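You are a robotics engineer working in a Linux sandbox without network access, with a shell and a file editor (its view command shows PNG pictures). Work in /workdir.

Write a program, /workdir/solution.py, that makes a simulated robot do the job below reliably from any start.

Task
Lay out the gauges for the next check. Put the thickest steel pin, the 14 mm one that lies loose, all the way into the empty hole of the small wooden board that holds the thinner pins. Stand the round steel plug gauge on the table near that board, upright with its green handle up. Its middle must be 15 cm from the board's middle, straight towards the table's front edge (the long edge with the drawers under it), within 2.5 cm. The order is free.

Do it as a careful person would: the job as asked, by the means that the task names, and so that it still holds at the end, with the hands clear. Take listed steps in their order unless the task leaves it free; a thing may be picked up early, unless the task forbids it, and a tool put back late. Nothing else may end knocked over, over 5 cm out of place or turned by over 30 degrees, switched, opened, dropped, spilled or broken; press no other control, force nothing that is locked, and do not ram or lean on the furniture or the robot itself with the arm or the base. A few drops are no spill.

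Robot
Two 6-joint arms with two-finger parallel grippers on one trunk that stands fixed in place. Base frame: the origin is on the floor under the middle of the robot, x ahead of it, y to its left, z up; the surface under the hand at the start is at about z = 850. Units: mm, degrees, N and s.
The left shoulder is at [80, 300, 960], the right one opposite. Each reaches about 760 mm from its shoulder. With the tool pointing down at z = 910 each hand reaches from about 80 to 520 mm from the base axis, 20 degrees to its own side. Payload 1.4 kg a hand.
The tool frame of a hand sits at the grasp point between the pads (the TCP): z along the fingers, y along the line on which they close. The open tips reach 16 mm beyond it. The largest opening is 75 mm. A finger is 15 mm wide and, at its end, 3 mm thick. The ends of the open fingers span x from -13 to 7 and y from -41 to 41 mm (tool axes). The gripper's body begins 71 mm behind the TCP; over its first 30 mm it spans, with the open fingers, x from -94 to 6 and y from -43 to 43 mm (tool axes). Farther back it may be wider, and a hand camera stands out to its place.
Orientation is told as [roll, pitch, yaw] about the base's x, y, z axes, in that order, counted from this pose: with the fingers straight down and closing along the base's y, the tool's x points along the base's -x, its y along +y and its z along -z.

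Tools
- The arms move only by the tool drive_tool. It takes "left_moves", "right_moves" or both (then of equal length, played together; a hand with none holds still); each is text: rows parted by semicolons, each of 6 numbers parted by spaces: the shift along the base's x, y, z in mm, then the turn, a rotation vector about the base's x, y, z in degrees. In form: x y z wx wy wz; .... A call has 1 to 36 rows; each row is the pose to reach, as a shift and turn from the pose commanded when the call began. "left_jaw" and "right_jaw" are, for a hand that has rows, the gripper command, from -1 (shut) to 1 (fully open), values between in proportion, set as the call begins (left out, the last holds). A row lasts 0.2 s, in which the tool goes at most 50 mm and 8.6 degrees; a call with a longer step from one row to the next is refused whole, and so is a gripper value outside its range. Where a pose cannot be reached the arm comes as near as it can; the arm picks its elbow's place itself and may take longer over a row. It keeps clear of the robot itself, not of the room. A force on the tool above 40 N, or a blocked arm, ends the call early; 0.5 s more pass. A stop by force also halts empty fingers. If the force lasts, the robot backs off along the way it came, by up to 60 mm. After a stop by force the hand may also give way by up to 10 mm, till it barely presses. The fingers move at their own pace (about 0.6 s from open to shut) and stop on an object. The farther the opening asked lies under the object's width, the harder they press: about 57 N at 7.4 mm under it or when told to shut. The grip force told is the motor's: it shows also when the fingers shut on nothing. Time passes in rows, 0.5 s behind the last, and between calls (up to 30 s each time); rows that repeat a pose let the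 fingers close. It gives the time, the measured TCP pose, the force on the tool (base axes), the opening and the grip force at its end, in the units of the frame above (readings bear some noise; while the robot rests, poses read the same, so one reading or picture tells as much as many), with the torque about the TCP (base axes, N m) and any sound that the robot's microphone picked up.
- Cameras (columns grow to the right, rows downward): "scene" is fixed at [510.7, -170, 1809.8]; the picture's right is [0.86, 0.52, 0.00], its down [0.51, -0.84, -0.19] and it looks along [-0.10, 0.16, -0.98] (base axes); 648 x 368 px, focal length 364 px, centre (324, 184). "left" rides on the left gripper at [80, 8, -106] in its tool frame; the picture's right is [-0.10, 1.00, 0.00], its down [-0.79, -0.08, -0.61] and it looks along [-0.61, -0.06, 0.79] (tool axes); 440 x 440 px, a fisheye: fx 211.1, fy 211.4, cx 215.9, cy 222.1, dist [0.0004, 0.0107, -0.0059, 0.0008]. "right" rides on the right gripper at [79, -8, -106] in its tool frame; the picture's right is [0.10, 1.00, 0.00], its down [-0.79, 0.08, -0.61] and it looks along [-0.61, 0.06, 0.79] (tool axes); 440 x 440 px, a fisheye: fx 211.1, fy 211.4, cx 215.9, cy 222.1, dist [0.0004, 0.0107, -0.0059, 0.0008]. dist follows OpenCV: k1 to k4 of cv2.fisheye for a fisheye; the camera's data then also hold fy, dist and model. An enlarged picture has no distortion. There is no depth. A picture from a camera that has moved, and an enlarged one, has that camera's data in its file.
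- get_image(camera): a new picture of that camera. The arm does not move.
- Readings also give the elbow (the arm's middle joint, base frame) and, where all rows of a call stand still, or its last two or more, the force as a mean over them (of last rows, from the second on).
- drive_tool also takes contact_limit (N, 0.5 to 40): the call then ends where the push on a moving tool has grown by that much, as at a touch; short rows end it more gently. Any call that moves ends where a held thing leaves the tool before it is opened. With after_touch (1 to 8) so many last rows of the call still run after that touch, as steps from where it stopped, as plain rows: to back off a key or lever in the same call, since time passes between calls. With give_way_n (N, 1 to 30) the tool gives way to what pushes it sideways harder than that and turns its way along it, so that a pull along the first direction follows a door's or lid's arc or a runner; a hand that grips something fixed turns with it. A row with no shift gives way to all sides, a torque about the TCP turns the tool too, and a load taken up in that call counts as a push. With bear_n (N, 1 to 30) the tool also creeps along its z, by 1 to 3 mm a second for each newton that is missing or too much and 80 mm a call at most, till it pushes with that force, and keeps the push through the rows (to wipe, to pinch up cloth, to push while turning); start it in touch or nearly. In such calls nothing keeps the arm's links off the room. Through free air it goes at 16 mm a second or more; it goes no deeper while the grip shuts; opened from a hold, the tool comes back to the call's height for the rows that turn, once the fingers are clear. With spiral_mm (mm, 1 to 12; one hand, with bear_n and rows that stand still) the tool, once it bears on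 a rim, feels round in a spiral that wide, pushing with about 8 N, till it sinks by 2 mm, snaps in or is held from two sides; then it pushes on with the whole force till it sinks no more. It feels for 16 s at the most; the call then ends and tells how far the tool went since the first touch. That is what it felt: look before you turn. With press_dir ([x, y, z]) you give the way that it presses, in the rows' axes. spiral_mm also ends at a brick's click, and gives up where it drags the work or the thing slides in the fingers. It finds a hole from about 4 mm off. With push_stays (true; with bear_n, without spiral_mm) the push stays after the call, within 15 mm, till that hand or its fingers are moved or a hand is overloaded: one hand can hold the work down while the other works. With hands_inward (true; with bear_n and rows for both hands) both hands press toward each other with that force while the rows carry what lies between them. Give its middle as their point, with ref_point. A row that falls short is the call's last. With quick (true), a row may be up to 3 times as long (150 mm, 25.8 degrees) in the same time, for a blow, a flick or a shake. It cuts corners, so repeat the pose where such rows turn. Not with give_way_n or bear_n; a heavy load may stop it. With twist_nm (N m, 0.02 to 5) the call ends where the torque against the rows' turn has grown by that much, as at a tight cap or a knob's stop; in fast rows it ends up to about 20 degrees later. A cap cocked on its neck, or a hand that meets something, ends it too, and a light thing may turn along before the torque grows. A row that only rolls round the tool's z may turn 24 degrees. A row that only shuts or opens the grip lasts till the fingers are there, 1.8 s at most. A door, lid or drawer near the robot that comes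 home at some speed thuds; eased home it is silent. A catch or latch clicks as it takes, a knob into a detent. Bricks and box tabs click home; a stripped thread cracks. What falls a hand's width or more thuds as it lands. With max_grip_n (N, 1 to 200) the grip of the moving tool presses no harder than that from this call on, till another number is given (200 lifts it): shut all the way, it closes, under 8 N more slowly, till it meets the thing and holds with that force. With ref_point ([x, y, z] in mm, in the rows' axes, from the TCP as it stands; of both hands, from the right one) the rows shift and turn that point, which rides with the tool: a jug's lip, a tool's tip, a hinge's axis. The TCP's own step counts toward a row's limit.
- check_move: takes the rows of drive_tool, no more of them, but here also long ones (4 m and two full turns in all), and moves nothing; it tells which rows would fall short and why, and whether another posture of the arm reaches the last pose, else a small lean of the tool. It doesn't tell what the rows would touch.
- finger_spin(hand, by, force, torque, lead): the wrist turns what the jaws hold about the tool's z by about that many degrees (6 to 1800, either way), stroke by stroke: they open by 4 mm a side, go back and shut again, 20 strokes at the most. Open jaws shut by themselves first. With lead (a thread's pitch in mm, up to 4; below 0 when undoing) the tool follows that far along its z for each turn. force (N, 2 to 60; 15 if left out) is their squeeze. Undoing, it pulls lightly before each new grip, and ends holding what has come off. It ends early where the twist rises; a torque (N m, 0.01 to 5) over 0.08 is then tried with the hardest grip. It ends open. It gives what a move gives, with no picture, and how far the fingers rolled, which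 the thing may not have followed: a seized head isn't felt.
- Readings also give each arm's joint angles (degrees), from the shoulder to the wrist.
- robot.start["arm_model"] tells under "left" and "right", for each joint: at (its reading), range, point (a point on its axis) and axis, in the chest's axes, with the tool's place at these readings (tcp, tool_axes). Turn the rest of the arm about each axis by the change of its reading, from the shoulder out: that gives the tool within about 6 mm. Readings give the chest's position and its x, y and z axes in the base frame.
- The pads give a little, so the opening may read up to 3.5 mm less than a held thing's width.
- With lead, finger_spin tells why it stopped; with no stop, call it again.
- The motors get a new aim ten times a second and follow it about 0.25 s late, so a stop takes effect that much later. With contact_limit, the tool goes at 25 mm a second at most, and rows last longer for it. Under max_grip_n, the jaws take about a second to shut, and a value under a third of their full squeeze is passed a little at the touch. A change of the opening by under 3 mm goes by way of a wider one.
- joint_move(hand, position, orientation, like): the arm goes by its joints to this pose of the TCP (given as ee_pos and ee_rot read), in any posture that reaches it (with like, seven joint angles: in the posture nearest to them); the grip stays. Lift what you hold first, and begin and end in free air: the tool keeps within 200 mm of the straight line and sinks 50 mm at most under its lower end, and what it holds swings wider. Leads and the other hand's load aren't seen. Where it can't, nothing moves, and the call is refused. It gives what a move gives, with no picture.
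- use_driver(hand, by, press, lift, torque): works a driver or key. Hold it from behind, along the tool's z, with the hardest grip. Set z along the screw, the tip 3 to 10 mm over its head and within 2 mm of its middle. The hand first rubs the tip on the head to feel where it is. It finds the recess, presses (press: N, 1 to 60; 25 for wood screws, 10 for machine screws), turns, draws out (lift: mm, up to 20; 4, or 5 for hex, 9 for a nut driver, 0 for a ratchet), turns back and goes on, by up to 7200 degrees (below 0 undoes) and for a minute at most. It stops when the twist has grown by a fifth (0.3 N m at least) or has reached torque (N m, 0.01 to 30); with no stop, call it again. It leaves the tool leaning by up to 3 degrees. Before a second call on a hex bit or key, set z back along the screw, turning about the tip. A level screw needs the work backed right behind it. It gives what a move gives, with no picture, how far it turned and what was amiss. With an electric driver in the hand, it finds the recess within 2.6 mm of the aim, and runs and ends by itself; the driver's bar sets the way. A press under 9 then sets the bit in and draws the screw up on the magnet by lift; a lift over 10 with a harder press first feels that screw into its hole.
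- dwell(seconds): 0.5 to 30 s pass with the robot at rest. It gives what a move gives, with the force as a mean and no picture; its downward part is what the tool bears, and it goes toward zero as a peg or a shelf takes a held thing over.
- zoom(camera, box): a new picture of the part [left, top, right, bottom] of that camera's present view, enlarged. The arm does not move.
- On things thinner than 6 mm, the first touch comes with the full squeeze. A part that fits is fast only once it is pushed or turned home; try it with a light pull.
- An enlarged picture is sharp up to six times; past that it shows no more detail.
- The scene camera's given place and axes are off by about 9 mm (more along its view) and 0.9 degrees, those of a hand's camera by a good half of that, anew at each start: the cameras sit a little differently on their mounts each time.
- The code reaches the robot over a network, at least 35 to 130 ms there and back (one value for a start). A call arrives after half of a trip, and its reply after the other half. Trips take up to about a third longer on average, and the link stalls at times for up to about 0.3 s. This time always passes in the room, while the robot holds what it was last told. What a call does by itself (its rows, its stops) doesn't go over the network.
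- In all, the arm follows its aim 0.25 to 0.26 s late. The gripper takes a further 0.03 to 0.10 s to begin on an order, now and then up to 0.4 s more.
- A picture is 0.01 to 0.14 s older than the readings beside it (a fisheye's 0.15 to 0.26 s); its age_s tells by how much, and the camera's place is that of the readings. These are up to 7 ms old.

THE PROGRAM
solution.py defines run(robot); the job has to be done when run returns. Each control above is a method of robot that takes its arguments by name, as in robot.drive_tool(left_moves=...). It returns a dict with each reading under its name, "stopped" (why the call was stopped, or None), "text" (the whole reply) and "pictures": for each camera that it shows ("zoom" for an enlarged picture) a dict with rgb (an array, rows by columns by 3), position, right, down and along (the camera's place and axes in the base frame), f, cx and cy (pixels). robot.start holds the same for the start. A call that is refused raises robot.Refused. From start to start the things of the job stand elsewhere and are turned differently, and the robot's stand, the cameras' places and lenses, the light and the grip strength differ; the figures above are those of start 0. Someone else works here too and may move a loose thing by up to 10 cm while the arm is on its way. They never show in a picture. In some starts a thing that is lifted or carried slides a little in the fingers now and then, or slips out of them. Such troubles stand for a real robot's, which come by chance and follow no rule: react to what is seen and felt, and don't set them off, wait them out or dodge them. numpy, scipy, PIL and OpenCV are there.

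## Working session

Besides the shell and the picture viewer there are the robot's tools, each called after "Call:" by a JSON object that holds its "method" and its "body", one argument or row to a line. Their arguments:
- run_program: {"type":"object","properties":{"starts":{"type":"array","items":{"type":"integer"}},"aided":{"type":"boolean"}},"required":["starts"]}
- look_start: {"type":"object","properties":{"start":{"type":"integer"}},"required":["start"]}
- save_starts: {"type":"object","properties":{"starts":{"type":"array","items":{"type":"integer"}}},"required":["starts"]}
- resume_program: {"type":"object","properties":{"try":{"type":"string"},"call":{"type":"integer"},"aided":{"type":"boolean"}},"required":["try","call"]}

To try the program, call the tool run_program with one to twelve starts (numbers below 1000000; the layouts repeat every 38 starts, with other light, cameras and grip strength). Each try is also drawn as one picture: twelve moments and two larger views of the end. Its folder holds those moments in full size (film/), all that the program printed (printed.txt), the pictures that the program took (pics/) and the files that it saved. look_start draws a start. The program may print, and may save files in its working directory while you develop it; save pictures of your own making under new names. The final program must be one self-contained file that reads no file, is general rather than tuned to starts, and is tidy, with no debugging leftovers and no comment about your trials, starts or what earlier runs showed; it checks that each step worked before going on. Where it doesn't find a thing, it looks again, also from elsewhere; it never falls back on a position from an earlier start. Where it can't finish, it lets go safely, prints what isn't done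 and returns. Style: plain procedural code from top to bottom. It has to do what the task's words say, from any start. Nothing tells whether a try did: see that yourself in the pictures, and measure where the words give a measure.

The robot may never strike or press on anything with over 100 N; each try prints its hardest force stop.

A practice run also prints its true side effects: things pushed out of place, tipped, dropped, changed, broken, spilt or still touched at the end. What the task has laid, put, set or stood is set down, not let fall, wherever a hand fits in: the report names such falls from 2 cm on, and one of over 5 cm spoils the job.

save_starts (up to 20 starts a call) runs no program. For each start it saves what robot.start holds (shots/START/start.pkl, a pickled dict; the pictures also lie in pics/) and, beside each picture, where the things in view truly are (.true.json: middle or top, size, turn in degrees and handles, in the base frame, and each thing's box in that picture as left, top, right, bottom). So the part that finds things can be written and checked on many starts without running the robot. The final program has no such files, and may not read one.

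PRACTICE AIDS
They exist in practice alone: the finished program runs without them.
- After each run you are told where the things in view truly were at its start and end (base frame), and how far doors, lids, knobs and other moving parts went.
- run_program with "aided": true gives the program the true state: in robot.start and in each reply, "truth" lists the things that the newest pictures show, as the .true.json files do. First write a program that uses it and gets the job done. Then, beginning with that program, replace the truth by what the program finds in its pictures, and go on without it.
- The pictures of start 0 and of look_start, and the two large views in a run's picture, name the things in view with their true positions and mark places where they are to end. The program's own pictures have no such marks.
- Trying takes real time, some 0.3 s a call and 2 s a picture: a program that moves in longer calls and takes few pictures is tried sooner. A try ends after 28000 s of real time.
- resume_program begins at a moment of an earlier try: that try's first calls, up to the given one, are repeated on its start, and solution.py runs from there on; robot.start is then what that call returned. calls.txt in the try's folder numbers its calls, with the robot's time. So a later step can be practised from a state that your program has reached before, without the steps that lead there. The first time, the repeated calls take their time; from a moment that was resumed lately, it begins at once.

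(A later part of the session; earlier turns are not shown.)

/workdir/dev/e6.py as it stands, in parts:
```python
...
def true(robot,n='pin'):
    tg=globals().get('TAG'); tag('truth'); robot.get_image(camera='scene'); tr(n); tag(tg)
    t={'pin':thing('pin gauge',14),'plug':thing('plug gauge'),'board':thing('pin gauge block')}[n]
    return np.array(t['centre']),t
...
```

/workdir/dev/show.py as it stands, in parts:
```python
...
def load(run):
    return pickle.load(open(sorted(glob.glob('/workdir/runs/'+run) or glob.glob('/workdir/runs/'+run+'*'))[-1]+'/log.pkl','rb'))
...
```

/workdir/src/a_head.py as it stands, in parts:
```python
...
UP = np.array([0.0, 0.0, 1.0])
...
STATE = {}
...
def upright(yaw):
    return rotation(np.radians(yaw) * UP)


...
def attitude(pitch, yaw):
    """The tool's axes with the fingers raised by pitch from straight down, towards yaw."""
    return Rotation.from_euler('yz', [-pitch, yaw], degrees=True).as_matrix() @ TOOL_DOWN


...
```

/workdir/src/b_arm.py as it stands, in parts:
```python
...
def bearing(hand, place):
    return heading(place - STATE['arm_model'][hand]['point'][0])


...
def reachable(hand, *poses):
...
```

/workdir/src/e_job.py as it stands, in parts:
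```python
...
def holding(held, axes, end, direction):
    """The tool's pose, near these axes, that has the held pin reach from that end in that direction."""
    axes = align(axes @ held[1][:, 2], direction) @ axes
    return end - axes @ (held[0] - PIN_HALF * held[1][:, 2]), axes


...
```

```bash
cd /workdir; cat src/e_job.py src/f_insert.py
```

```text
# Keeping clear

def clearance(points, things):
    """How far each point is from the plug gauge and from the board with its pins."""
    radial, height = distance(points, things['plug']), points[..., 2] - TABLE
    across, along = np.moveaxis(np.abs((points - things['board'][0]) @ things['board'][1][:, :2]), -1, 0)
    return np.min([np.maximum(radial - DISC_RADIUS, height - DISC_HEIGHT),
                   np.maximum(radial - HANDLE_RADIUS, height - PLUG_HEIGHT),
                   np.max([across - BOARD_HALF[0], along - BOARD_HALF[1], height - 2 * BOARD_HALF[2]], 0),
                   np.max([across - PIN_RADIUS, along + HOLE[1] - PIN_RADIUS, height - 78], 0)], 0)


def hull(opening):
    """Points that fill the fingers, the gripper's body and the camera, in the tool's frame."""
    fingers = [(x, side * (opening / 2 + y), 16 - back) for side in (-1, 1) for back in range(0, 76, 15)
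               for x in np.linspace(6, -5 - 0.84 * back, 4) for y in (0, 2 + back ** 2 / 220)]
    body = np.mgrid[-94:6:6j, -43:43:5j, -190:-71:7j].reshape(3, -1).T
    camera = np.mgrid[25:95:4j, -23:23:3j, -121:-91:3j].reshape(3, -1).T
    return np.vstack([fingers, body, camera])


def room(path, opening, things):
    """The least clearance of the hand along a path of poses."""
    points = hull(opening)
    poses = [(a + part * (b - a), rotation(part * turn_between(a_axes, b_axes)) @ a_axes)
             for (a, a_axes), (b, b_axes) in zip(path, path[1:]) for part in np.linspace(0, 1, 12)]
    return clearance(np.array([place + points @ axes.T for place, axes in poses]), things).min()


def pin_clearance(points, things):
    """How far each point is from the loose pin, seen from above."""
    if 'pin' not in things:
        return np.full(points.shape[:-1], np.inf)
    place, axes = things['pin']
    along = np.clip((points - place) @ axes[:, 2], -PIN_HALF, PIN_HALF)
    return distance(points, place + along[..., None] * axes[:, 2]) - PIN_RADIUS


# The plug gauge

def plug_goal(things):
    return np.r_[things['board'][0][:2], TABLE] + PLUG_DISTANCE * things['out']


def plug_route(things, goal):
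    """A turning point that takes the disc round the board and the pin, without a long detour."""
    start = things['plug']
    turns = (start + goal) / 2 + np.mgrid[-150:151:15, -150:151:15, 0:1].reshape(3, -1).T
    parts = np.linspace(0, 1, 15)[:, None, None]
    points = np.vstack([start + parts * (turns - start), goal + parts * (turns - goal)])
    gaps = np.minimum(clearance(points, {**things, 'plug': np.full(3, np.inf)}), pin_clearance(points, things))
    gaps = np.minimum(gaps, (things['edge'] - points) @ things['out']) - DISC_RADIUS
    crowding = np.mean(np.maximum(45 - gaps, 0) ** 2, 0)
    return turns[np.argmin(distance(turns, start) + distance(turns, goal) + crowding)]


def plug_grip(place, rise=0.0):
    return place + (PLUG_HEIGHT - 23 + rise) * UP, attitude(52, bearing('right', place))


def move_plug(robot, things, goal):
    """Take the plug gauge by its handle and set it down at the goal."""
    plug, turn = things['plug'], plug_route(things, goal)
    for back, rise, shift, tilt in ((75, 80, 20, 5), (38, 28, 5, 1.5), (0, 0, 4, 1)):
        place, axes = plug_grip(plug, rise)
        if not move(robot, 'right', [(place - back * upright(bearing('right', plug))[:, 0], axes)], 25 if rise > 50 else 12, **jaws('right', 75)):
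            return
        picture = look(robot, 'right', [plug, plug + PLUG_HEIGHT * UP], 35 + 2 * shift)
        place, axes, seen = fit(picture, plug_outline, plug, np.eye(3), [shift] * 3, [tilt, tilt, 0.01])
        if seen < 0.55 or np.linalg.norm(place - plug) > 4 * shift:
            break
        plug = level('right', place, axes, axes[:, 2], TABLE)[0]
    else:
        set_jaws(robot, 'right', 0)
        if holds('right', 2 * HANDLE_RADIUS):
            offset = (plug - things['plug']) * [1, 1, 0]
            turn, goal = turn + offset, goal + offset
            # One call from lifting to setting down: at rest under this weight the arm counts as blocked.
            move(robot, 'right', [plug_grip(plug, 5) + (PLUG_WEIGHT,), plug_grip(plug, 22), plug_grip(turn, 22), plug_grip(goal, 22),
                                  plug_grip(goal), plug_grip(goal) + (0.0,)], 26)
        set_jaws(robot, 'right', 75)
    place, axes = tool_pose('right')
    move(robot, 'right', [(place - 60 * axes[:, 2], axes, 0.0)], 15)


# Picking the pin up

def pin_grip(pin, direction, pitch, roll, rise=0.0):
    """The tool's pose that takes a lying pin near one end, with the fingertips on the table; direction points to the free end."""
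    axes = rotation(np.radians(roll) * direction) @ attitude(pitch, heading(direction))
    depth = 16 - (PIN_RADIUS - 5 * np.sin(np.radians(pitch))) / np.cos(np.radians(pitch))
    return pin - 24 * direction - depth * axes[:, 2] + rise * UP, axes


def plan_pin_grip(things):
    """The hand, direction, pitch and roll of the plainest grip that is in reach and clear of the other things."""
    pin, axes = things['pin']
    leans = sorted(((pitch, roll) for pitch in (8, 15, 22, 30, 38) for roll in (0, -10, 10, -20, 20)), key=lambda lean: lean[0] + 1.5 * abs(lean[1]))
    for hand in ('left', 'right'):
        ends = sorted((axes[:, 2], -axes[:, 2]), key=lambda direction: -direction @ upright(bearing(hand, pin))[:, 0])
        for pitch, roll in leans:
            for direction in ends:
                path = [pin_grip(pin, direction, pitch, roll, rise) for rise in (-10, 80)]
                outward = path[0][0] + 20 * upright(bearing(hand, pin))[:, 0], path[0][1]
                if room(path, 34, things) > 5 and reachable(hand, *path, outward):
                    return hand, direction, pitch, roll
    return None


def in_tool(hand, place, axes):
    now, now_axes = tool_pose(hand)
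    return (place - now) @ now_axes, now_axes.T @ axes


def from_tool(hand, held):
    now, now_axes = tool_pose(hand)
    return now + now_axes @ held[0], now_axes @ held[1]


def pick_pin(robot, things, hand, direction, pitch, roll):
    """Lift the pin a little off the table; gives its pose in the tool's frame, z towards its free end, or None."""
    pin, axes = things['pin'][0], lying(heading(direction))
    place, tool_axes = pin_grip(pin, direction, pitch, roll)
    if not move(robot, hand, [(place - 60 * upright(bearing(hand, pin))[:, 0] + 170 * UP, tool_axes)], **jaws(hand, 34)):
        return None
    for rise, shift, turn in ((80, 18, 4), (28, 4, 2), (0, 3, 1)):
        place, tool_axes = pin_grip(pin, axes[:, 2], pitch, roll, rise)
        if not move(robot, hand, [(place, tool_axes)] + [(place, tool_axes, -1.5)] * (rise == 0), 20 if rise > 50 else 8):
            return None
        picture = look(robot, hand, [pin - PIN_HALF * axes[:, 2], pin + PIN_HALF * axes[:, 2]], 14 + 2 * shift)
        place, axes, seen = fit(picture, pin_outline, pin, axes, [shift, shift * 0.6, shift], [turn, turn * 1.5, 0.01])
        if seen < 0.55 or np.linalg.norm(place - pin) > 4 * shift:
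            return None
        pin, axes = level(hand, place, axes, unit(UP - axes[2, 2] * axes[:, 2]), TABLE + PIN_RADIUS) if rise else (place, axes)
        axes = lying(heading(axes[:, 2]))
    place, held_axes = in_tool(hand, pin, axes)
    held = place * [1, 0, 1], align(held_axes[:, 2], unit(held_axes[:, 2] * [1, 0, 1])) @ held_axes
    set_jaws(robot, hand, 0)
    place, axes = tool_pose(hand)
    if holds(hand, 2 * PIN_RADIUS) and move(robot, hand, [(place + 35 * UP, axes, PIN_WEIGHT)], 10) and holds(hand, 2 * PIN_RADIUS):
        return held
    set_jaws(robot, hand, 34)
    return None


# Passing the pin to the right hand

def holding(held, axes, end, direction):
    """The tool's pose, near these axes, that has the held pin reach from that end in that direction."""
    axes = align(axes @ held[1][:, 2], direction) @ axes
    return end - axes @ (held[0] - PIN_HALF * held[1][:, 2]), axes


def grip_for_hole():
    """The pin's pose in the right tool's frame that stands it upright with the fingers 62 degrees from straight down."""
    axes = attitude(62, 0).T
    return np.array([0, 0, 3.0]) - 24 * axes[:, 2], axes


def plan_meeting(things, held):
    """The right tool's pose and the left hand's way to it: as low as may be, over a free part of the table."""
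    now, now_axes = tool_pose('left')
    spots = np.mgrid[400:521:40, -120:161:40, 1030:1181:30].reshape(3, -1).T.astype(float)
    below = spots * [1, 1, 0] + TABLE * UP
    risk = np.maximum(70 - clearance(below, things), 0) + np.maximum(110 - (things['edge'] - below) @ things['out'], 0)
    for spot in spots[np.argsort(spots[:, 2] + 2 * risk + 0.1 * distance(spots, now))]:
        yaw = bearing('right', spot)
        left_axes = attitude(80, yaw - 90)
        direction = left_axes @ held[1][:, 2]
        right = spot, align(UP, direction) @ attitude(62, yaw)
        end = spot + right[1] @ grip_for_hole()[0] - PIN_HALF * direction
        meet, wait = (holding(held, left_axes, end + rise * direction, direction) for rise in (15, -55))
        way = [(now, now_axes), (np.r_[now[:2] - 30 * upright(bearing('left', now))[:2, 0], 1010], now_axes),
               (wait[0] - 90 * left_axes[:, 2], left_axes), wait]
        if (room(way[1:] + [meet], 34, things) > 25 and room([right, right], 40, things) > 25
                and reachable('left', *way[2:], meet) and reachable('right', right, (spot + 15 * UP, right[1]))):
            return right, way[1:]
    return None


def free_end_outline(eye):
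    return cylinder(eye, PIN_RADIUS, -8, PIN_HALF, 0.9, 20, (0, 16))


def hand_over(robot, things, held):
    """Bring the pin's free end up between the right hand's fingers, under its camera; True once that hand alone has it."""
    plan = plan_meeting(things, held)
    if not plan or not move(robot, 'left', plan[1][:2]) or not move(robot, 'right', [plan[0]], **jaws('right', 40)):
        return False
    middle, axes = from_tool('right', grip_for_hole())
    direction, end = axes[:, 2], middle - PIN_HALF * axes[:, 2]
    frame = [end + 85 * direction, end - 45 * direction]
    background = look(robot, 'right', frame, 15)
    for below, shift, turn in [(55, 14, 4), (25, 4, 2), (0, 3, 1.5)] + [(0, 2, 1)] * 4:
        pose = holding(held, plan[1][-1][1], end - below * direction, direction)
        if not move(robot, 'left', [pose], 20 if below > 50 else 8) or not holds('left', 2 * PIN_RADIUS):
            return False
        picture = look(robot, 'right', frame, 15)
        place, axes, seen = fit(picture, free_end_outline, *from_tool('left', held), [shift] * 3, [turn, turn, 0.01], background)
        truth()
        if seen < 0.5:
            return False
        held = in_tool('left', place, axes)
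        dbg('offset', (place - middle) @ from_tool('right', grip_for_hole())[1], np.degrees(np.cross(axes[:, 2], direction)))
        if np.linalg.norm(place - middle) < 2.5:
            break
    set_jaws(robot, 'right', 0)
    if not holds('right', 2 * PIN_RADIUS):
        set_jaws(robot, 'right', 40)
        return False
    set_jaws(robot, 'left', 34)
    STATE['left load'], STATE['right load'] = 0.0, PIN_WEIGHT
    place, axes = tool_pose('left')
    move(robot, 'left', [(place - 100 * axes[:, 2], axes)], 15)
    park(robot, 'left')
    return holds('right', 2 * PIN_RADIUS)


# Putting the pin into the hole

def see_board(robot, board, shift, turn):
    """The board's pose as the right hand sees it, with that hand levelled on it, or None."""
    corners = [board[0] + board[1] @ (BOARD_HALF * [x, y, z]) for x in (-1, 1) for y in (-1, 1) for z in (-2, 0)]
    place, axes, seen = fit(look(robot, 'right', corners, 6 + 2 * shift), board_outline, *board, [shift] * 3, [turn] * 3)
    return level('right', place, axes, axes[:, 2], TABLE + 2 * BOARD_HALF[2]) if seen > 0.55 else None


def see_pin_and_hole(robot, held, board, shift, turn):
    pin, axes = from_tool('right', held)
    picture = look(robot, 'right', [pin + PIN_HALF * axes[:, 2], pin - PIN_HALF * axes[:, 2], board[0] + board[1] @ HOLE], 14)
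    pin, axes, seen = fit(picture, pin_outline, pin, axes, [shift, 1, shift], [1, turn, 0.01])
    place, board_axes, _ = fit(picture, board_outline, *board, [1] * 3, [0.2] * 3)
    held, board = in_tool('right', pin, axes), (place, board_axes)
    hole = place + board_axes @ HOLE
    frame = upright(bearing('right', hole))
    dbg('tip-hole', (pin - PIN_HALF * axes[:, 2] - hole) @ frame, 'lean', np.degrees(axes[:, 2] - board_axes[:, 2]) @ frame, 'held', held[0], 'hole', hole)
    return held, board


def approach_hole(robot, things):
    board, held = things['board'], grip_for_hole()
    hole = board[0] + board[1] @ HOLE
    ahead, axes = upright(bearing('right', hole))[:, 0], attitude(62, bearing('right', hole))
    leaning = unit(UP - 0.14 * ahead)
    way = [holding(held, axes, hole - 70 * ahead + 125 * UP, leaning), holding(held, axes, hole - 30 * ahead + 65 * UP, leaning)]
    move(robot, 'right', way)
    board = see_board(robot, board, 14, 3)
    hole = board[0] + board[1] @ HOLE
    held, board = see_pin_and_hole(robot, held, board, 4, 4)
    move(robot, 'right', [holding(held, axes, hole + 15 * UP, leaning)], 10)
    board = see_board(robot, board, 3, 1)
    held, board = see_pin_and_hole(robot, held, board, 2, 2)
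    checkpoint('hole', held=held, board=board, things=things)
    truth()


def run(robot):
    STATE.clear()
    STATE.update(robot.start, lenses=robot.start['pictures'])
    for hand in ('left', 'right'):
        STATE.update({hand + ' load': 0.0, hand + ' lead': np.zeros(6), hand + ' error': (np.zeros(3), np.eye(3))})
    for hand in ('left', 'right'):
        calibrate(robot, hand)
    for _ in range(8):
        things = find_things(robot, True)
        if not things:
            return
        dbg('PLUG OFF', things['plug'] - plug_goal(things))
        if distance(things['plug'], plug_goal(things)) > 12:
            move_plug(robot, things, plug_goal(things))
            continue
        grip = plan_pin_grip(things)
        dbg('grip', grip)
        held = pick_pin(robot, things, *grip)
        if held and hand_over(robot, things, held):
            approach_hole(robot, things)
            return
        if holds('left', 14):
            return
```

```bash
cd /workdir; cat dev/x1.py dev/logwrap.py dev/build.sh dev/fits.py dev/sub.py dev/joints.py
```

```text
def experiment(robot):
    import pickle
    n, st, kw = pickle.load(open('/workdir/runs/013_start1/cp_hole.pkl', 'rb')); STATE.clear(); STATE.update(st)
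    held, board = kw['held'], kw['board']
    hole = board[0] + board[1] @ HOLE
    ahead, left = upright(bearing('right', hole)).T[:2]; axes = attitude(62, bearing('right', hole))
    lean = lambda a: unit(UP - np.tan(np.radians(a)) * ahead)
    def see():
        nonlocal held, board, hole
        held, board = see_pin_and_hole(robot, held, board, 1, 1); truth()
        hole = board[0] + board[1] @ HOLE
    for off in (0, 2, -2):
        move(robot, 'right', [holding(held, axes, hole + 12 * UP, lean(0)) + (PIN_WEIGHT,)], 8)
        board = see_board(robot, board, 3, 1); see()
        h = hole + off * left; H = held; dbg('TRIAL', off)
        at = lambda a, z, l: holding(H, axes, h + a * ahead + z * UP, lean(l))
        move(robot, 'right', [at(5, 8, 13), at(5, 0, 12), at(5, 0, 12) + (-0.7,)], 5); see()
        move(robot, 'right', [at(-4, -1, 6)], 0.6, wiggle=1.5); see()
        move(robot, 'right', [at(-1, -6, 0)], 2, wiggle=0.7); see()
        move(robot, 'right', [at(0, -22, 0)], 3, wiggle=0.7); see()
        move(robot, 'right', [at(0, -20, 0) + (PIN_WEIGHT,), at(0, 12, 0)], 8)


# ---- development logging ----
import pickle as _pk, sys as _sys
_NOTES = []; _FITS = []
def dbg(*a):
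    _NOTES.append('%3d ' % LOG.n + ' '.join(str(np.round(x, 2 if np.ndim(x) == 0 else 1)) if isinstance(x, (float, np.floating, np.ndarray)) else str(x) for x in a))
def note_fit(picture, outline, place, axes, best):
    px = []
    for P, A in ((place, axes), best[:2]):
        px.append(project(picture, outline((picture['position'] - P) @ A)[:, :3] @ A.T + P))
    f = _sys._getframe(1).f_locals
    _FITS.append(dict(n=LOG.last_pic, name=outline.__name__, px=px, seen=best[2], guess=(place, axes), best=best, shift=f['shift'], turn=f['turn'], bg=f['background'] is not None,
                      view={k: picture[k] for k in ('position', 'right', 'down', 'along')}, caller=_sys._getframe(2).f_code.co_name))
    dbg('fit', outline.__name__[:-8], best[0], 'd', (best[0] - place) @ axes, np.degrees(turn_between(axes, best[1])) @ axes, 'seen', best[2])
class _Log:
    def __init__(s, robot):
        s._r = robot; s.start = robot.start; s.Refused = robot.Refused; s.log = []; s.n = 0; s.truth = {}; s.last_pic = 0
        s._add('start', {}, robot.start)
    def _add(s, name, kw, r):
        f = _sys._getframe(2); st = []
        while f and len(st) < 8:
            st.append(f.f_code.co_name); f = f.f_back
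        e = {k: v for k, v in r.items() if k not in ('pictures',)}
        e['pictures'] = {c: {a: (b if a != 'rgb' else cv2.imencode('.png', b[..., ::-1])[1]) for a, b in p.items()} for c, p in r.get('pictures', {}).items()}
        if e['pictures']: s.last_pic = s.n
        s.log.append(dict(n=s.n, name=name, kw=kw, r=e, stack=st, tag=None))
        for t in r.get('truth') or []: s.truth[t['name'], str(t.get('size'))] = dict(t, n=s.n)
        for l in r['text'].split('\n'):
            if 'out of reach' in l: dbg('REACH', l[:150])
            if 'sound' in l.lower() or 'heard' in l.lower(): dbg('SOUND', l[:150])
        if r.get('stopped') and name != 'start': dbg('STOPPED', r['stopped'][:150])
    def __getattr__(s, name):
        fn = getattr(s._r, name)
        def call(**kw):
            s.n += 1
            r = fn(**kw); s._add(name, kw, r); return r
        return call
def truth():
    out = []
    for t in LOG.truth.values():
        n = {'pin gauge': 'pin' if t.get('size', [0])[0] == 14 else None, 'plug gauge': 'plug', 'pin gauge block': 'board'}.get(t['name'])
        if n and t['n'] == LOG.last_pic: out.append('%s %s yaw %s tilt %s' % (n, t['centre'], t['yaw'], t['tilt']))
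    if out: dbg('TRUE', '; '.join(out))
def checkpoint(name, **kw):
    dbg('CHECKPOINT', name); _pk.dump((LOG.n, {k: v for k, v in STATE.items() if k != 'pictures'}, kw), open('cp_%s.pkl' % name, 'wb'))
_run = globals().get('experiment') or run
def run(robot):
    np.set_printoptions(precision=2, suppress=True, linewidth=200)
    L = _Log(robot); globals()['LOG'] = L; del _NOTES[:]; del _FITS[:]
    try:
        _run(L)
    except Exception:
        import traceback
        _NOTES.append(traceback.format_exc()); print(traceback.format_exc()[-300:])
    finally:
        _pk.dump(L.log, open('log.pkl', 'wb')); _pk.dump(_FITS, open('fits.pkl', 'wb')); open('notes.txt', 'w').write('\n'.join(_NOTES) + '\n')
#!/bin/bash
# build.sh [extra.py] : development build with logging
cd /workdir; cat src/[a-f]_*.py $1 dev/logwrap.py > solution.py; python3 -m py_compile solution.py && wc -l solution.py
import sys; from show import *
run=sys.argv[1]; sel=sys.argv[2]; cols=int(sys.argv[3]) if len(sys.argv)>3 else 4; s=float(sys.argv[4]) if len(sys.argv)>4 else 1
ims=[]
for run in run.split(','):
    L=load(run); F=pickle.load(open('/workdir/runs/'+run+'/fits.pkl','rb'))
    for e,c,p in pics(L):
        fs=[f for f in F if f['n']==e['n']]; n=e['n']; name=' '.join(f['name'] for f in fs); stack=e['stack']; seen=min([f['seen'] for f in fs] or [1]); cam=e['kw'].get('camera',c)
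        if not eval(sel): continue
        im=cv2.resize((255*(p['rgb']/255.)**.75).astype('u1'),None,fx=s,fy=s,interpolation=cv2.INTER_CUBIC if s>1 else cv2.INTER_AREA)
        for f in fs:
            for px,col,st in zip(f['px'],[(0,120,255),(255,0,0)],(3,1)):
                for u,v in np.clip(px[::st],-99,2000): cv2.circle(im,(int(((u+.5)*s-.5)*16),int(((v+.5)*s-.5)*16)),14,col,-1,cv2.LINE_AA,4)
        ims.append((im,'%s:%d '%(run[9:],n)+' '.join('%.2f'%f['seen'] for f in fs)))
sheet(ims[:24],cols); print(len(ims))
def sub(f,a,b):
    f='/workdir/src/'+f; s=open(f).read(); assert s.count(a)==1,(f,a,s.count(a)); open(f,'w').write(s.replace(a,b))
import sys; sys.path.insert(0,'/workdir/dev')
from show import *
exec(open('/workdir/src/a_head.py').read()+open('/workdir/src/b_arm.py').read())
np.set_printoptions(precision=2,suppress=True,linewidth=200)
base=load(sys.argv[1]); L=base[:int(sys.argv[2])+1]+(load(sys.argv[3])[1:] if len(sys.argv)>3 else [])
first=int(sys.argv[4]) if len(sys.argv)>4 else int(sys.argv[2])-5
STATE.update(base[0]['r']); h='right'; cmd=read_pose(h); prev=None
for k,e in enumerate(L[1:],1):
    STATE.update(e['r'])
    if e['name']=='drive_tool' and h+'_moves' in e['kw']:
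        r=np.array(e['kw'][h+'_moves'].split(';')[-1].split(),float); cmd=(cmd[0]+r[:3],rotation(np.radians(r[3:]))@cmd[1])
        if e['r']['stopped']: cmd=read_pose(h)
        q=joints_now(h); qc=inverse(h,*cmd,q)[0]
        if k>=first: print('%3d'%e['n'],'dcmd',np.degrees(qc-prev[0]),'dq',np.degrees(q-prev[1]),'lag',np.degrees(qc-q))
        prev=(qc,q)
print(np.degrees(q)); J=forward(h,q)[2]; b=upright(bearing(h,cmd[0])); print('mm per deg (ahead,left,up)\n',b.T@J[:3]*np.pi/180)
```

```bash
cd /workdir; ls runs | tail -8; cat runs/015_start1/notes.txt | cut -c1-200; echo; cat runs/013_start1/notes.txt | cut -c1-170 | tail -50
```

```text
012_start26
012_start3
012_start5
012_start9
013_start1
013_start11
014_start1
015_start1
  1 move right [635.2 -87.6 952. ] miss [-2.1  0.4 -0.3] [-0.   0.8  0.2]
  3 fit board [633.3 -24.4 880.4] d [-0.7 -0.6  0.6] [ 0.1  0.  -0.2] seen 0.92
  3 level right [-1.  -3.7  0.1] [ 1.1 -0.8 -1.2]
  5 fit pin [637.5 -88.4 926.9] d [ 0.  0. -0.] [-0.1 -0.1 -0. ] seen 0.83
  5 fit board [634.1 -24.7 879.7] d [ 0.6 -0.1 -0.3] [0.  0.  0.1] seen 0.42
  5 tip-hole [ 3.3 -0.9 12.3] lean [-0.9  0.5 -0. ] held [22.6  0.  11.4] hole [634.6 -88.7 879.6]
  5 TRUE pin [633.0, -83.0, 927.0] yaw -162.0 tilt 178; plug [479.0, -23.0, 912.0] yaw 168.0 tilt 0; board [630.0, -20.0, 865.0] yaw -90.0 tilt 0
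  5 TRIAL 0
  6 move right [628.  -91.1 938.7] miss [0.1 0.9 0.6] [ 0.2 -0.5  0. ]
  8 fit pin [632.2 -90.9 913.3] d [-0.1 -0.4  0.1] [0.1 0.2 0. ] seen 0.75
  8 fit board [634.5 -26.2 878.7] d [ 0.4 -1.5 -1. ] [-0.  0.  0.] seen 0.29
  8 tip-hole [3.8 0.5 0.3] lean [-11.2  -0.1  -1.1] held [22.6  0.1 11.2] hole [635.1 -90.2 878.6]
  8 TRUE pin [627.0, -84.0, 915.0] yaw -162.0 tilt 168; plug [479.0, -23.0, 912.0] yaw 168.0 tilt 0; board [630.0, -20.0, 865.0] yaw -90.0 tilt 0
  9 move right [625.4 -92.1 938.6] miss [-0.4  1.4  2.3] [-0.1 -0.3 -0.1]
 11 fit pin [627.4 -92.8 910.9] d [-0.2 -0.1 -0.1] [ 0.1 -0.   0. ] seen 0.67
 11 fit board [634.5 -26.3 878.8] d [-0.1 -0.1  0.1] [ 0.1 -0.  -0. ] seen 0.22
 11 tip-hole [-4.7  0.5 -2.6] lean [-5.4 -0.3 -0.3] held [22.9  0.  11.1] hole [635.  -90.3 878.7]
 11 TRUE pin [623.0, -87.0, 912.0] yaw -162.0 tilt 174; plug [479.0, -23.0, 912.0] yaw 168.0 tilt 0; board [628.0, -21.0, 865.0] yaw -91.0 tilt 0
 12 move right [634.2 -88.9 933.9] miss [ 2.8  2.5 10.4] [ 0.6 -2.   0. ]
 14 fit pin [629.7 -91.9 898.3] d [ 0.  -0.   0.1] [ 0.2 -0.   0. ] seen 0.56
 14 fit board [633.8 -27.2 878.5] d [-0.7 -0.8 -0.3] [ 0. -0. -0.] seen 0.23
 14 tip-hole [ -6.    1.2 -15. ] lean [ 2.4 -0.4 -0. ] held [22.8  0.1 11.1] hole [634.3 -91.2 878.4]
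 14 TRUE pin [625.0, -86.0, 899.0] yaw -162.0 tilt 179; plug [479.0, -23.0, 912.0] yaw 168.0 tilt 0; board [627.0, -22.0, 865.0] yaw -92.0 tilt 0
 15 move right [635.1 -88.5 917.9] miss [2.2 3.3 1. ] [ 0.3 -1.1  0.1]
 17 fit pin [631.2 -91.6 891.9] d [-0.2  0.7  0.3] [ 0.1 -0.   0. ] seen 0.51
 17 fit board [632.9 -27.3 878.7] d [-0.9 -0.1  0.3] [ 0.  -0.  -0.1] seen 0.39
 17 tip-hole [ -2.9   0.7 -21.7] lean [ 1.5 -0.4 -0. ] held [22.9  0.1 11. ] hole [633.3 -91.3 878.6]
 17 TRUE pin [627.0, -85.0, 893.0] yaw -162.0 tilt 179; plug [479.0, -23.0, 912.0] yaw 168.0 tilt 0; board [628.0, -22.0, 865.0] yaw -91.0 tilt 0
 18 move right [635.1 -88.5 951.9] miss [ 4.5  3.3 22.8] [ 1.  -3.2  0.1]
 19 move right [634.1 -90.9 950.9] miss [-1.7 -0.3 -9. ] [-0.6  1.1 -0. ]
 21 fit board [629.7 -28.2 880.7] d [-3.3 -0.9  2. ] [ 0.1 -0.1 -2.3] seen 0.91
 21 level right [-0.4 -3.9  0. ] [ 1.2 -0.5 -1.3]
 23 fit pin [634.9 -90.1 934.2] d [ 0.2 -0.   0.2] [-0.3 -0.2 -0. ] seen 0.69
 23 fit board [629.5 -28.8 879.9] d [ 0.3  0.  -0.1] [-0.  0.  0.] seen 0.44
 23 tip-hole [ 8.8 -0.2 19.4] lean [-1.2  0.2 -0. ] held [22.6  0.  11.3] hole [627.3 -92.8 879.9]
 23 TRUE pin [631.0, -84.0, 934.0] yaw -162.0 tilt 178; plug [479.0, -23.0, 912.0] yaw 168.0 tilt 0; board [625.0, -23.0, 865.0] yaw -93.0 tilt 0
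 23 TRIAL 2
 24 move right [620.1 -93.3 939. ] miss [-0.3  1.3 -6.8] [ 0.1 -0.2  0. ]
 26 fit pin [624.7 -93.  921. ] d [0.  0.1 0.1] [-0.1  0.  -0. ] seen 0.79
 26 fit board [629.2 -27.9 878.3] d [-0.3  0.9 -1.6] [-0.   0.1  0. ] seen 0.39
 26 tip-hole [ 4.5 -0.3  8.4] lean [-11.8   0.1  -1.2] held [22.5  0.  11.3] hole [627.1 -91.9 878.4]
 26 TRUE pin [621.0, -88.0, 923.0] yaw -162.0 tilt 167; plug [479.0, -23.0, 912.0] yaw 168.0 tilt 0; board [625.0, -23.0, 865.0] yaw -93.0 tilt 0
 27 move right [617.5 -94.2 938.9] miss [ 1.9  0.5 -1.3] [-0.1 -0.2 -0.1]
 29 fit pin [616.9 -94.3 914.8] d [-0.6 -0.  -0.3] [-0.1  0.2 -0. ] seen 0.82
 29 fit board [629.4 -28.8 879.2] d [ 0.3 -0.8  0.9] [-0. -0. -0.] seen 0.26
 29 tip-hole [-6.9  2.1  0.7] lean [-5.7 -0.1 -0.3] held [23.  -0.1 10.9] hole [627.3 -92.7 879.3]
 29 TRUE pin [613.0, -88.0, 916.0] yaw -162.0 tilt 173; plug [479.0, -23.0, 912.0] yaw 168.0 tilt 0; board [625.0, -24.0, 865.0] yaw -93.0 tilt 0
 30 move right [626.2 -91.  934.2] miss [ 3.1  2.3 -5.8] [ 0.3 -0.1  0.1]
 32 fit pin [621.8 -92.8 914.2] d [ 0.1  1.1 -0.3] [ 0.  0. -0.] seen 0.78
 32 fit board [628.9 -27.7 878.8] d [-0.6  1.1 -0.4] [ 0.1 -0.  -0. ] seen 0.24
 32 tip-hole [-5.3  0.3  0.4] lean [ 0.3  0.4 -0. ] held [23.  -0.1 10.9] hole [626.7 -91.6 878.8]
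 32 TRUE pin [618.0, -88.0, 915.0] yaw -162.0 tilt 179; plug [479.0, -23.0, 912.0] yaw 168.0 tilt 0; board [625.0, -24.0, 865.0] yaw -93.0 tilt 0
 33 move right [627.1 -90.7 918.2] miss [ -0.3  -0.3 -20.7] [-0.4  1.7  0.3]
 35 fit pin [628.  -90.3 913.7] d [1.  0.1 0.2] [-0.  -0.2 -0. ] seen 0.85
 35 fit board [629.1 -28.3 878.1] d [ 0.2 -0.6 -0.6] [-0.   0.1  0. ] seen 0.28
 35 tip-hole [2.7 1.2 0.5] lean [-1.8  0.4 -0. ] held [22.4  0.  11.6] hole [627.  -92.2 878.2]
 35 TRUE pin [624.0, -85.0, 915.0] yaw -162.0 tilt 177; plug [479.0, -23.0, 912.0] yaw 168.0 tilt 0; board [625.0, -24.0, 865.0] yaw -93.0 tilt 0
 36 move right [627.1 -90.7 952.2] miss [ -3.4  -1.  -11.1] [-0.4  1.7  0.1]
 37 move right [627.2 -92.2 950.4] miss [-0.7  1.3 -5.8] [0.1 0.5 0.2]
 39 fit board [629.6 -30.7 879.5] d [ 0.6 -2.4  1.4] [-0.  -0.  -0.3] seen 0.94
 39 level right [-0.8 -3.8  0. ] [ 1.2 -0.7 -1.3]
 41 fit pin [627.9 -93.7 931. ] d [-0.3 -0.1 -0.2] [-0.1 -0.   0. ] seen 0.8
 41 fit board [630.3 -30.4 879.7] d [ 0.4  0.1 -0.3] [0. 0. 0.] seen 0.44
 41 tip-hole [ 0.6  0.4 16.3] lean [-0.6  0.3 -0. ] held [22.6  0.  11.5] hole [627.8 -94.4 879.7]
 41 TRUE pin [623.0, -86.0, 931.0] yaw -162.0 tilt 179; plug [479.0, -23.0, 912.0] yaw 168.0 tilt 0; board [625.0, -24.0, 865.0] yaw -93.0 tilt 0
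 41 TRIAL -2
 42 move right [621.8 -98.8 938.8] miss [ 2.7  1.4 -0.1] [ 0.1 -0.8  0. ]
 44 fit pin [623.1 -98.6 914. ] d [-0.2 -0.1  0.1] [0.1 0.1 0. ] seen 0.79
 44 fit board [630.5 -30.5 878.7] d [ 0.3 -0.  -1. ] [-0.  0.  0.] seen 0.28
 44 tip-hole [ 0.6 -2.   1. ] lean [-11.1  -0.4  -1.1] held [22.7 -0.  11.2] hole [628.1 -94.4 878.7]
 44 TRUE pin [618.0, -91.0, 915.0] yaw -162.0 tilt 168; plug [479.0, -23.0, 912.0] yaw 168.0 tilt 0; board [625.0, -24.0, 865.0] yaw -93.0 tilt 0
 45 move right [619.2 -99.7 938.7] miss [2.5 0.3 1.9] [ 0.1 -0.6 -0.3]
 47 fit pin [618.2 -99.9 911.5] d [-0.3 -0.4 -0. ] [-0.  0. -0.] seen 0.68
 47 fit board [630.9 -31.5 878.4] d [ 0.4 -1.1 -0.3] [ 0.1 -0.  -0. ] seen 0.16
 47 tip-hole [-8.  -0.5 -1.6] lean [-5.2 -0.2 -0.2] held [22.9 -0.  11. ] hole [628.4 -95.5 878.3]
 47 TRUE pin [614.0, -94.0, 912.0] yaw -162.0 tilt 174; plug [479.0, -23.0, 912.0] yaw 168.0 tilt 0; board [622.0, -29.0, 865.0] yaw -94.0 tilt 0
 48 move right [628.  -96.5 934. ] miss [6.  1.9 4.5] [ 0.6 -1.4  0.1]
 50 fit pin [620.4 -98.5 904.5] d [0.2 0.5 0.4] [ 0.1 -0.   0. ] seen 0.69
 50 fit board [630.9 -32.9 877.8] d [ 0.1 -1.4 -0.6] [ 0.1 -0.  -0. ] seen 0.23
 50 tip-hole [-9.1  1.3 -8.1] lean [ 1.7  0.1 -0. ] held [22.8 -0.  11.1] hole [628.4 -96.9 877.6]
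 50 TRUE pin [617.0, -93.0, 905.0] yaw -162.0 tilt 179; plug [479.0, -23.0, 912.0] yaw 168.0 tilt 0; board [622.0, -30.0, 865.0] yaw -95.0 tilt 0
 51 move right [628.9 -96.2 918. ] miss [6.5 2.6 0.5] [ 0.7 -1.3 -0. ]
 53 fit pin [620.6 -99.5 892. ] d [-0.5 -0.  -0.1] [-0.1  0.1  0. ] seen 0.6
 53 fit board [631.  -33.9 878.2] d [ 0.1 -1.   0.4] [ 0.1 -0.  -0. ] seen 0.28
 53 tip-hole [ -9.    1.  -20.8] lean [ 1.8  0.3 -0. ] held [23.2 -0.1 10.7] hole [628.5 -97.9 877.9]
 53 TRUE pin [617.0, -93.0, 893.0] yaw -162.0 tilt 179; plug [479.0, -23.0, 912.0] yaw 168.0 tilt 0; board [622.0, -30.0, 865.0] yaw -95.0 tilt 0
 54 move right [628.9 -96.2 952. ] miss [ 0.2 -0.7 -2.9] [0.1 0.5 0. ]

 41 fit pin [429.1  88.2 854. ] d [-1.8 -3.  -0.9] [ 0.1 -0.9  0. ] seen 1.0
 41 PLUG OFF [-1.5 -1.6 -2.5]
 41 grip ('left', array([ 1.  , -0.01, -0.  ]), 8, 0)
 42 move left [ 351.7  118.4 1033.6] miss [-0.6 -1.  -1.6] [-0.2  0.8  0.3]
 43 move left [403.8  88.5 943.5] miss [-1.2 -0.1 -0.3] [-0.  -0.4 -0.4]
 45 fit pin [437.8 104.1 857.1] d [16.1  3.1  8.4] [-0.1  1.9  0. ] seen 0.88
 45 level left [ 0.2 -0.   0. ] [ 0.   0.1 -0. ]
 46 move left [412.2 103.6 894.5] miss [-3.4  1.6  0.3] [0.4 0.4 0.1]
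 48 fit pin [437.7 102.6 857.4] d [-1.5  0.4  0.2] [ 0.2  0.1 -0. ] seen 0.95
 48 level left [-0.3  0.   0.5] [ 0.  -0.1  0. ]
 49 move left [413.1 102.1 866.5] miss [0.4 0.7 0.5] [-0.   0.1  0.2]
 51 fit pin [437.5 100.6 856.6] d [-2.1 -0.4 -0.9] [ 0.  -0.4  0. ] seen 0.86
 52 jaws left 12.9
 53 move left [411.6 107.  900.7] miss [ 0.3 -1.6  5.9] [ 0.  -0.6 -0.1]
 54 move left [345.1 209.5 948.7] miss [-1.  -0.1 -0.1] [ 0.4 -0.5 -0.2]
 55 move right [ 440.  120. 1030.] miss [ 1.4  2.1 -0.7] [-0.  -0.   0.5]
 58 move left [409.6 148.1 933.8] miss [-1.6  1.6  1.3] [ 0.  -0.4  0.4]
 60 fit free_end [423.7 131.2 958.2] d [-2.7 -0.9  5.7] [-0.7 -1.  -0. ] seen 0.88
 60 TRUE pin [419.0, 137.0, 957.0] yaw -135.0 tilt 162; plug [479.0, -23.0, 912.0] yaw 168.0 tilt 0; board [630.0, -20.0, 865.0] yaw -90.0 tilt 0
 60 offset [ -3.   -3.8 -49.8] [-0.2  0.9  0.3]
 61 move left [415.8 145.5 957.3] miss [-1.4 -0.9 -3. ] [0.1 0.7 0.1]
 63 fit free_end [430.3 131.5 986.2] d [ 0.3 -0.1  0.1] [-0.3 -0.1  0. ] seen 0.89
 63 TRUE pin [425.0, 137.0, 985.0] yaw -135.0 tilt 162; plug [479.0, -23.0, 912.0] yaw 168.0 tilt 0; board [630.0, -20.0, 865.0] yaw -90.0 tilt 0
 63 offset [  1.7   0.6 -21.7] [0.2 1.  0.2]
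 64 move left [421.2 140.1 981.1] miss [-0.9  0.1 -1. ] [ 0.1  0.1 -0. ]
 66 fit free_end [ 436.5  126.7 1008.3] d [1.6 0.3 0.2] [0.1 0.3 0. ] seen 0.89
 66 TRUE pin [430.0, 131.0, 1007.0] yaw -134.0 tilt 162; plug [479.0, -23.0, 912.0] yaw 168.0 tilt 0; board [630.0, -20.0, 865.0] yaw -90.0 tilt 0
 66 offset [2.3 0.1 1.8] [ 0.3 -0.1 -0.1]
 67 move left [420.5 138.9 980.8] miss [-0.7 -0.4 -0.8] [-0.1 -0.1 -0.1]
 69 fit free_end [ 435.7  125.7 1007.6] d [ 0.4 -0.2  0.4] [-0.1  0.1  0. ] seen 0.91
 69 TRUE pin [429.0, 129.0, 1006.0] yaw -134.0 tilt 162; plug [479.0, -23.0, 912.0] yaw 168.0 tilt 0; board [630.0, -20.0, 865.0] yaw -90.0 tilt 0
 69 offset [ 1.1 -0.2  1.2] [ 0.1 -0.1 -0. ]
 70 jaws right 12.7
 71 jaws left 33.8
 72 move left [ 348.5  204.6 1002.1] miss [-2.1  1.2 -5.2] [ 0.1  0.7 -0.3]
 73 move left [ 300.  370. 1090.] miss [-0.1 -0.1  2.1] [0.3 0.1 0.5]
 74 move right [ 583.7 -112.3  998.4] miss [ 3.6 -0.2  7.7] [ 0.4 -1.5  0.5]
 76 fit board [633.3 -28.  878.6] d [10.4  6.5  4.3] [-1.1  0.4  0.8] seen 0.97
 76 level right [-1.4 -3.4 -0.3] [ 1.1 -0.6 -1. ]
 78 fit pin [ 583.  -109.9  965.8] d [-3.   0.   0.3] [ 0.2  0.4 -0. ] seen 0.71
 78 fit board [634.6 -25.4 879.8] d [ 0.2  0.1 -0.2] [0. 0. 0.] seen 0.49
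 78 tip-hole [-51.7  -0.9  51.3] lean [-6.7 -0.9 -0.4] held [22.4  0.1 11.5] hole [634.9 -89.4 879.7]
 79 move right [627.  -92.2 954.7] miss [-0.8  0.1  1.9] [0.  0.1 0.1]
 81 fit board [633.3 -23.7 880.3] d [-1.2  1.7  0.5] [0.1 0.1 0.4] seen 0.88
 81 level right [-1.2 -3.5 -0.1] [ 1.1 -0.7 -1.1]
 83 fit pin [631.  -91.5 927.7] d [-0.2 -0.1 -0. ] [-0.1 -0.2 -0. ] seen 0.78
 83 fit board [634.  -23.8 879.8] d [ 0.3  0.  -0.2] [0. 0. 0.] seen 0.41
 83 tip-hole [ 0.3 -2.3 13.3] lean [-8.4  0.3 -0.6] held [22.5 -0.  11.4] hole [634.7 -87.8 879.7]
 83 CHECKPOINT hole
 83 TRUE pin [627.0, -87.0, 928.0] yaw -163.0 tilt 171; plug [479.0, -23.0, 912.0] yaw 168.0 tilt 0; board [630.0, -20.0, 865.0] yaw -90.0 tilt 0
```

View /workdir/start0/pics/000_scene.png

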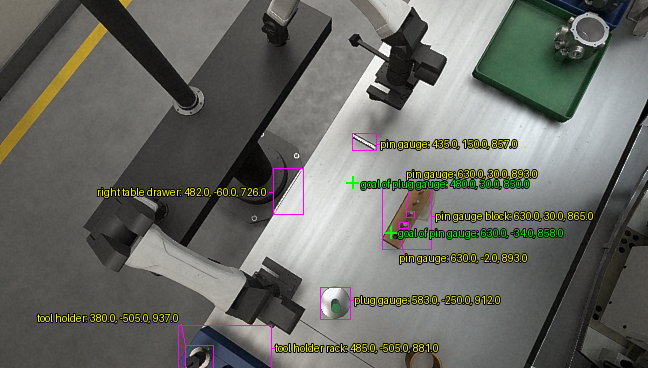

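```bash
cd /workdir; python3 dev/fits.py 015_start1 "True" 6 0.6; cat dev/show.py
```

```text
19
import sys,pickle,cv2,numpy as np,glob
def load(run):
    return pickle.load(open(sorted(glob.glob('/workdir/runs/'+run) or glob.glob('/workdir/runs/'+run+'*'))[-1]+'/log.pkl','rb'))
def pics(L):
    for e in L:
        for c,p in e['r']['pictures'].items():
            p=dict(p); p['rgb']=cv2.imdecode(p['rgb'],1)[...,::-1].copy(); yield e,c,p
def sheet(ims,cols,out='/workdir/pics/a.png',scale=1):
    w=max(i.shape[1] for i,_ in ims); h=max(i.shape[0] for i,_ in ims)
    W=np.zeros((h*((len(ims)+cols-1)//cols),w*cols,3),np.uint8)
    for k,(i,t) in enumerate(ims):
        y,x=k//cols*h,k%cols*w; W[y:y+i.shape[0],x:x+i.shape[1]]=i
        cv2.putText(W,t,(x+3,y+14),0,.5,(255,255,0),1,cv2.LINE_AA)
    if scale!=1: W=cv2.resize(W,None,fx=scale,fy=scale,interpolation=cv2.INTER_AREA)
    cv2.imwrite(out,W[...,::-1])
if __name__=='__main__':
    L=load(sys.argv[1]); cols=int(sys.argv[2]); sel=sys.argv[3]
    ims=[(p['rgb'],'%d %s'%(e['n'],e['kw'].get('camera',c))) for e,c,p in pics(L) if eval(sel,dict(n=e['n'],cam=e['kw'].get('camera',c),name=e['name'],tag=e['tag'],stack=e['stack']))]
    sheet(ims,cols,scale=float(sys.argv[4]) if len(sys.argv)>4 else 1); print(len(ims))
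```

View /workdir/pics/a.png

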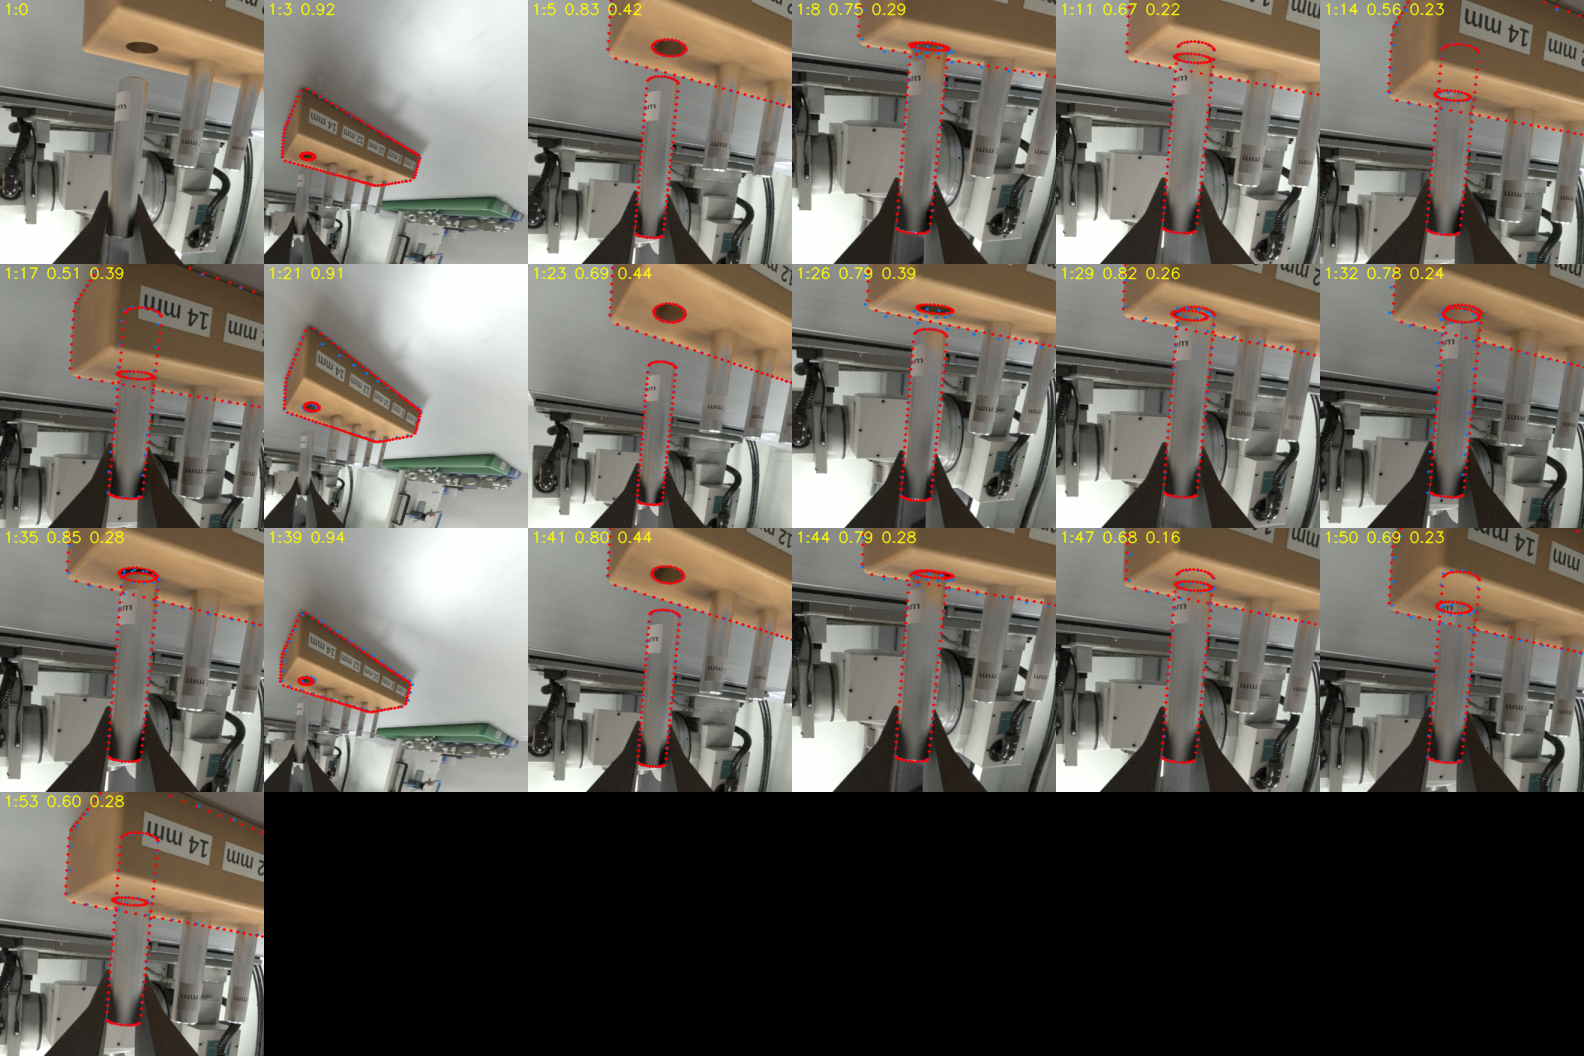

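```bash
cd /workdir; cat > dev/t8.py <<'E'
import pickle,json,glob
exec(''.join(open(f).read() for f in sorted(glob.glob('/workdir/src/[a-e]_*.py'))))
np.set_printoptions(precision=1,suppress=True,linewidth=200)
rows=[]
for s in range(38):
    st=pickle.load(open('/workdir/shots/%d/start.pkl'%s,'rb')); STATE.clear(); STATE.update(st)
    for h in('left','right'): STATE[h+' error']=(np.zeros(3),np.eye(3))
    T=json.load(open(glob.glob('/workdir/shots/%d/pics/*scene*.true.json'%s)[0]))
    T=T if isinstance(T,list) else T['things']
    b=[t for t in T if t['name']=='pin gauge block'][0]; p=[t for t in T if t['name']=='plug gauge'][0]
    hole=np.r_[b['centre'][0],b['centre'][1]-64,880.]
    ahead=upright(bearing('right',hole))[:,0]; out=[]
    for pitch in (62,65,68):
        ax=attitude(pitch,0).T; held=(np.array([0,0,3.])-24*ax[:,2],ax)
        for e in range(60,-30,-2):
            if reachable('right',holding(held,attitude(pitch,bearing('right',hole)),hole+e*ahead,UP)): break
        out.append(e)
    rows.append((out[0],s,b['centre'][:2],p['centre'][:2],out))
for r in sorted(rows)[:14]: print(r[1:])
print(sorted(rows)[-1])
E
python3 dev/t8.py
```

```text
(14, [680.0, 80.0], [658.0, -86.0], [16, 26, 36])
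(22, [680.0, 80.0], [615.0, -164.0], [16, 26, 36])
(33, [680.0, 80.0], [595.0, -134.0], [16, 26, 36])
(6, [680.0, 30.0], [526.0, -71.0], [38, 48, 58])
(23, [680.0, 30.0], [518.0, -44.0], [38, 48, 58])
(32, [680.0, 30.0], [526.0, -257.0], [38, 48, 58])
(17, [680.0, -20.0], [532.0, -126.0], [56, 60, 60])
(34, [680.0, -20.0], [577.0, -95.0], [56, 60, 60])
(0, [630.0, 30.0], [583.0, -250.0], [60, 60, 60])
(1, [630.0, -20.0], [457.0, -200.0], [60, 60, 60])
(2, [630.0, 30.0], [590.0, -208.0], [60, 60, 60])
(3, [630.0, 80.0], [540.0, -11.0], [60, 60, 60])
(4, [630.0, 30.0], [570.0, -233.0], [60, 60, 60])
(5, [580.0, 30.0], [532.0, -186.0], [60, 60, 60])
(60, 37, [630.0, -20.0], [527.0, -237.0], [60, 60, 60])
```

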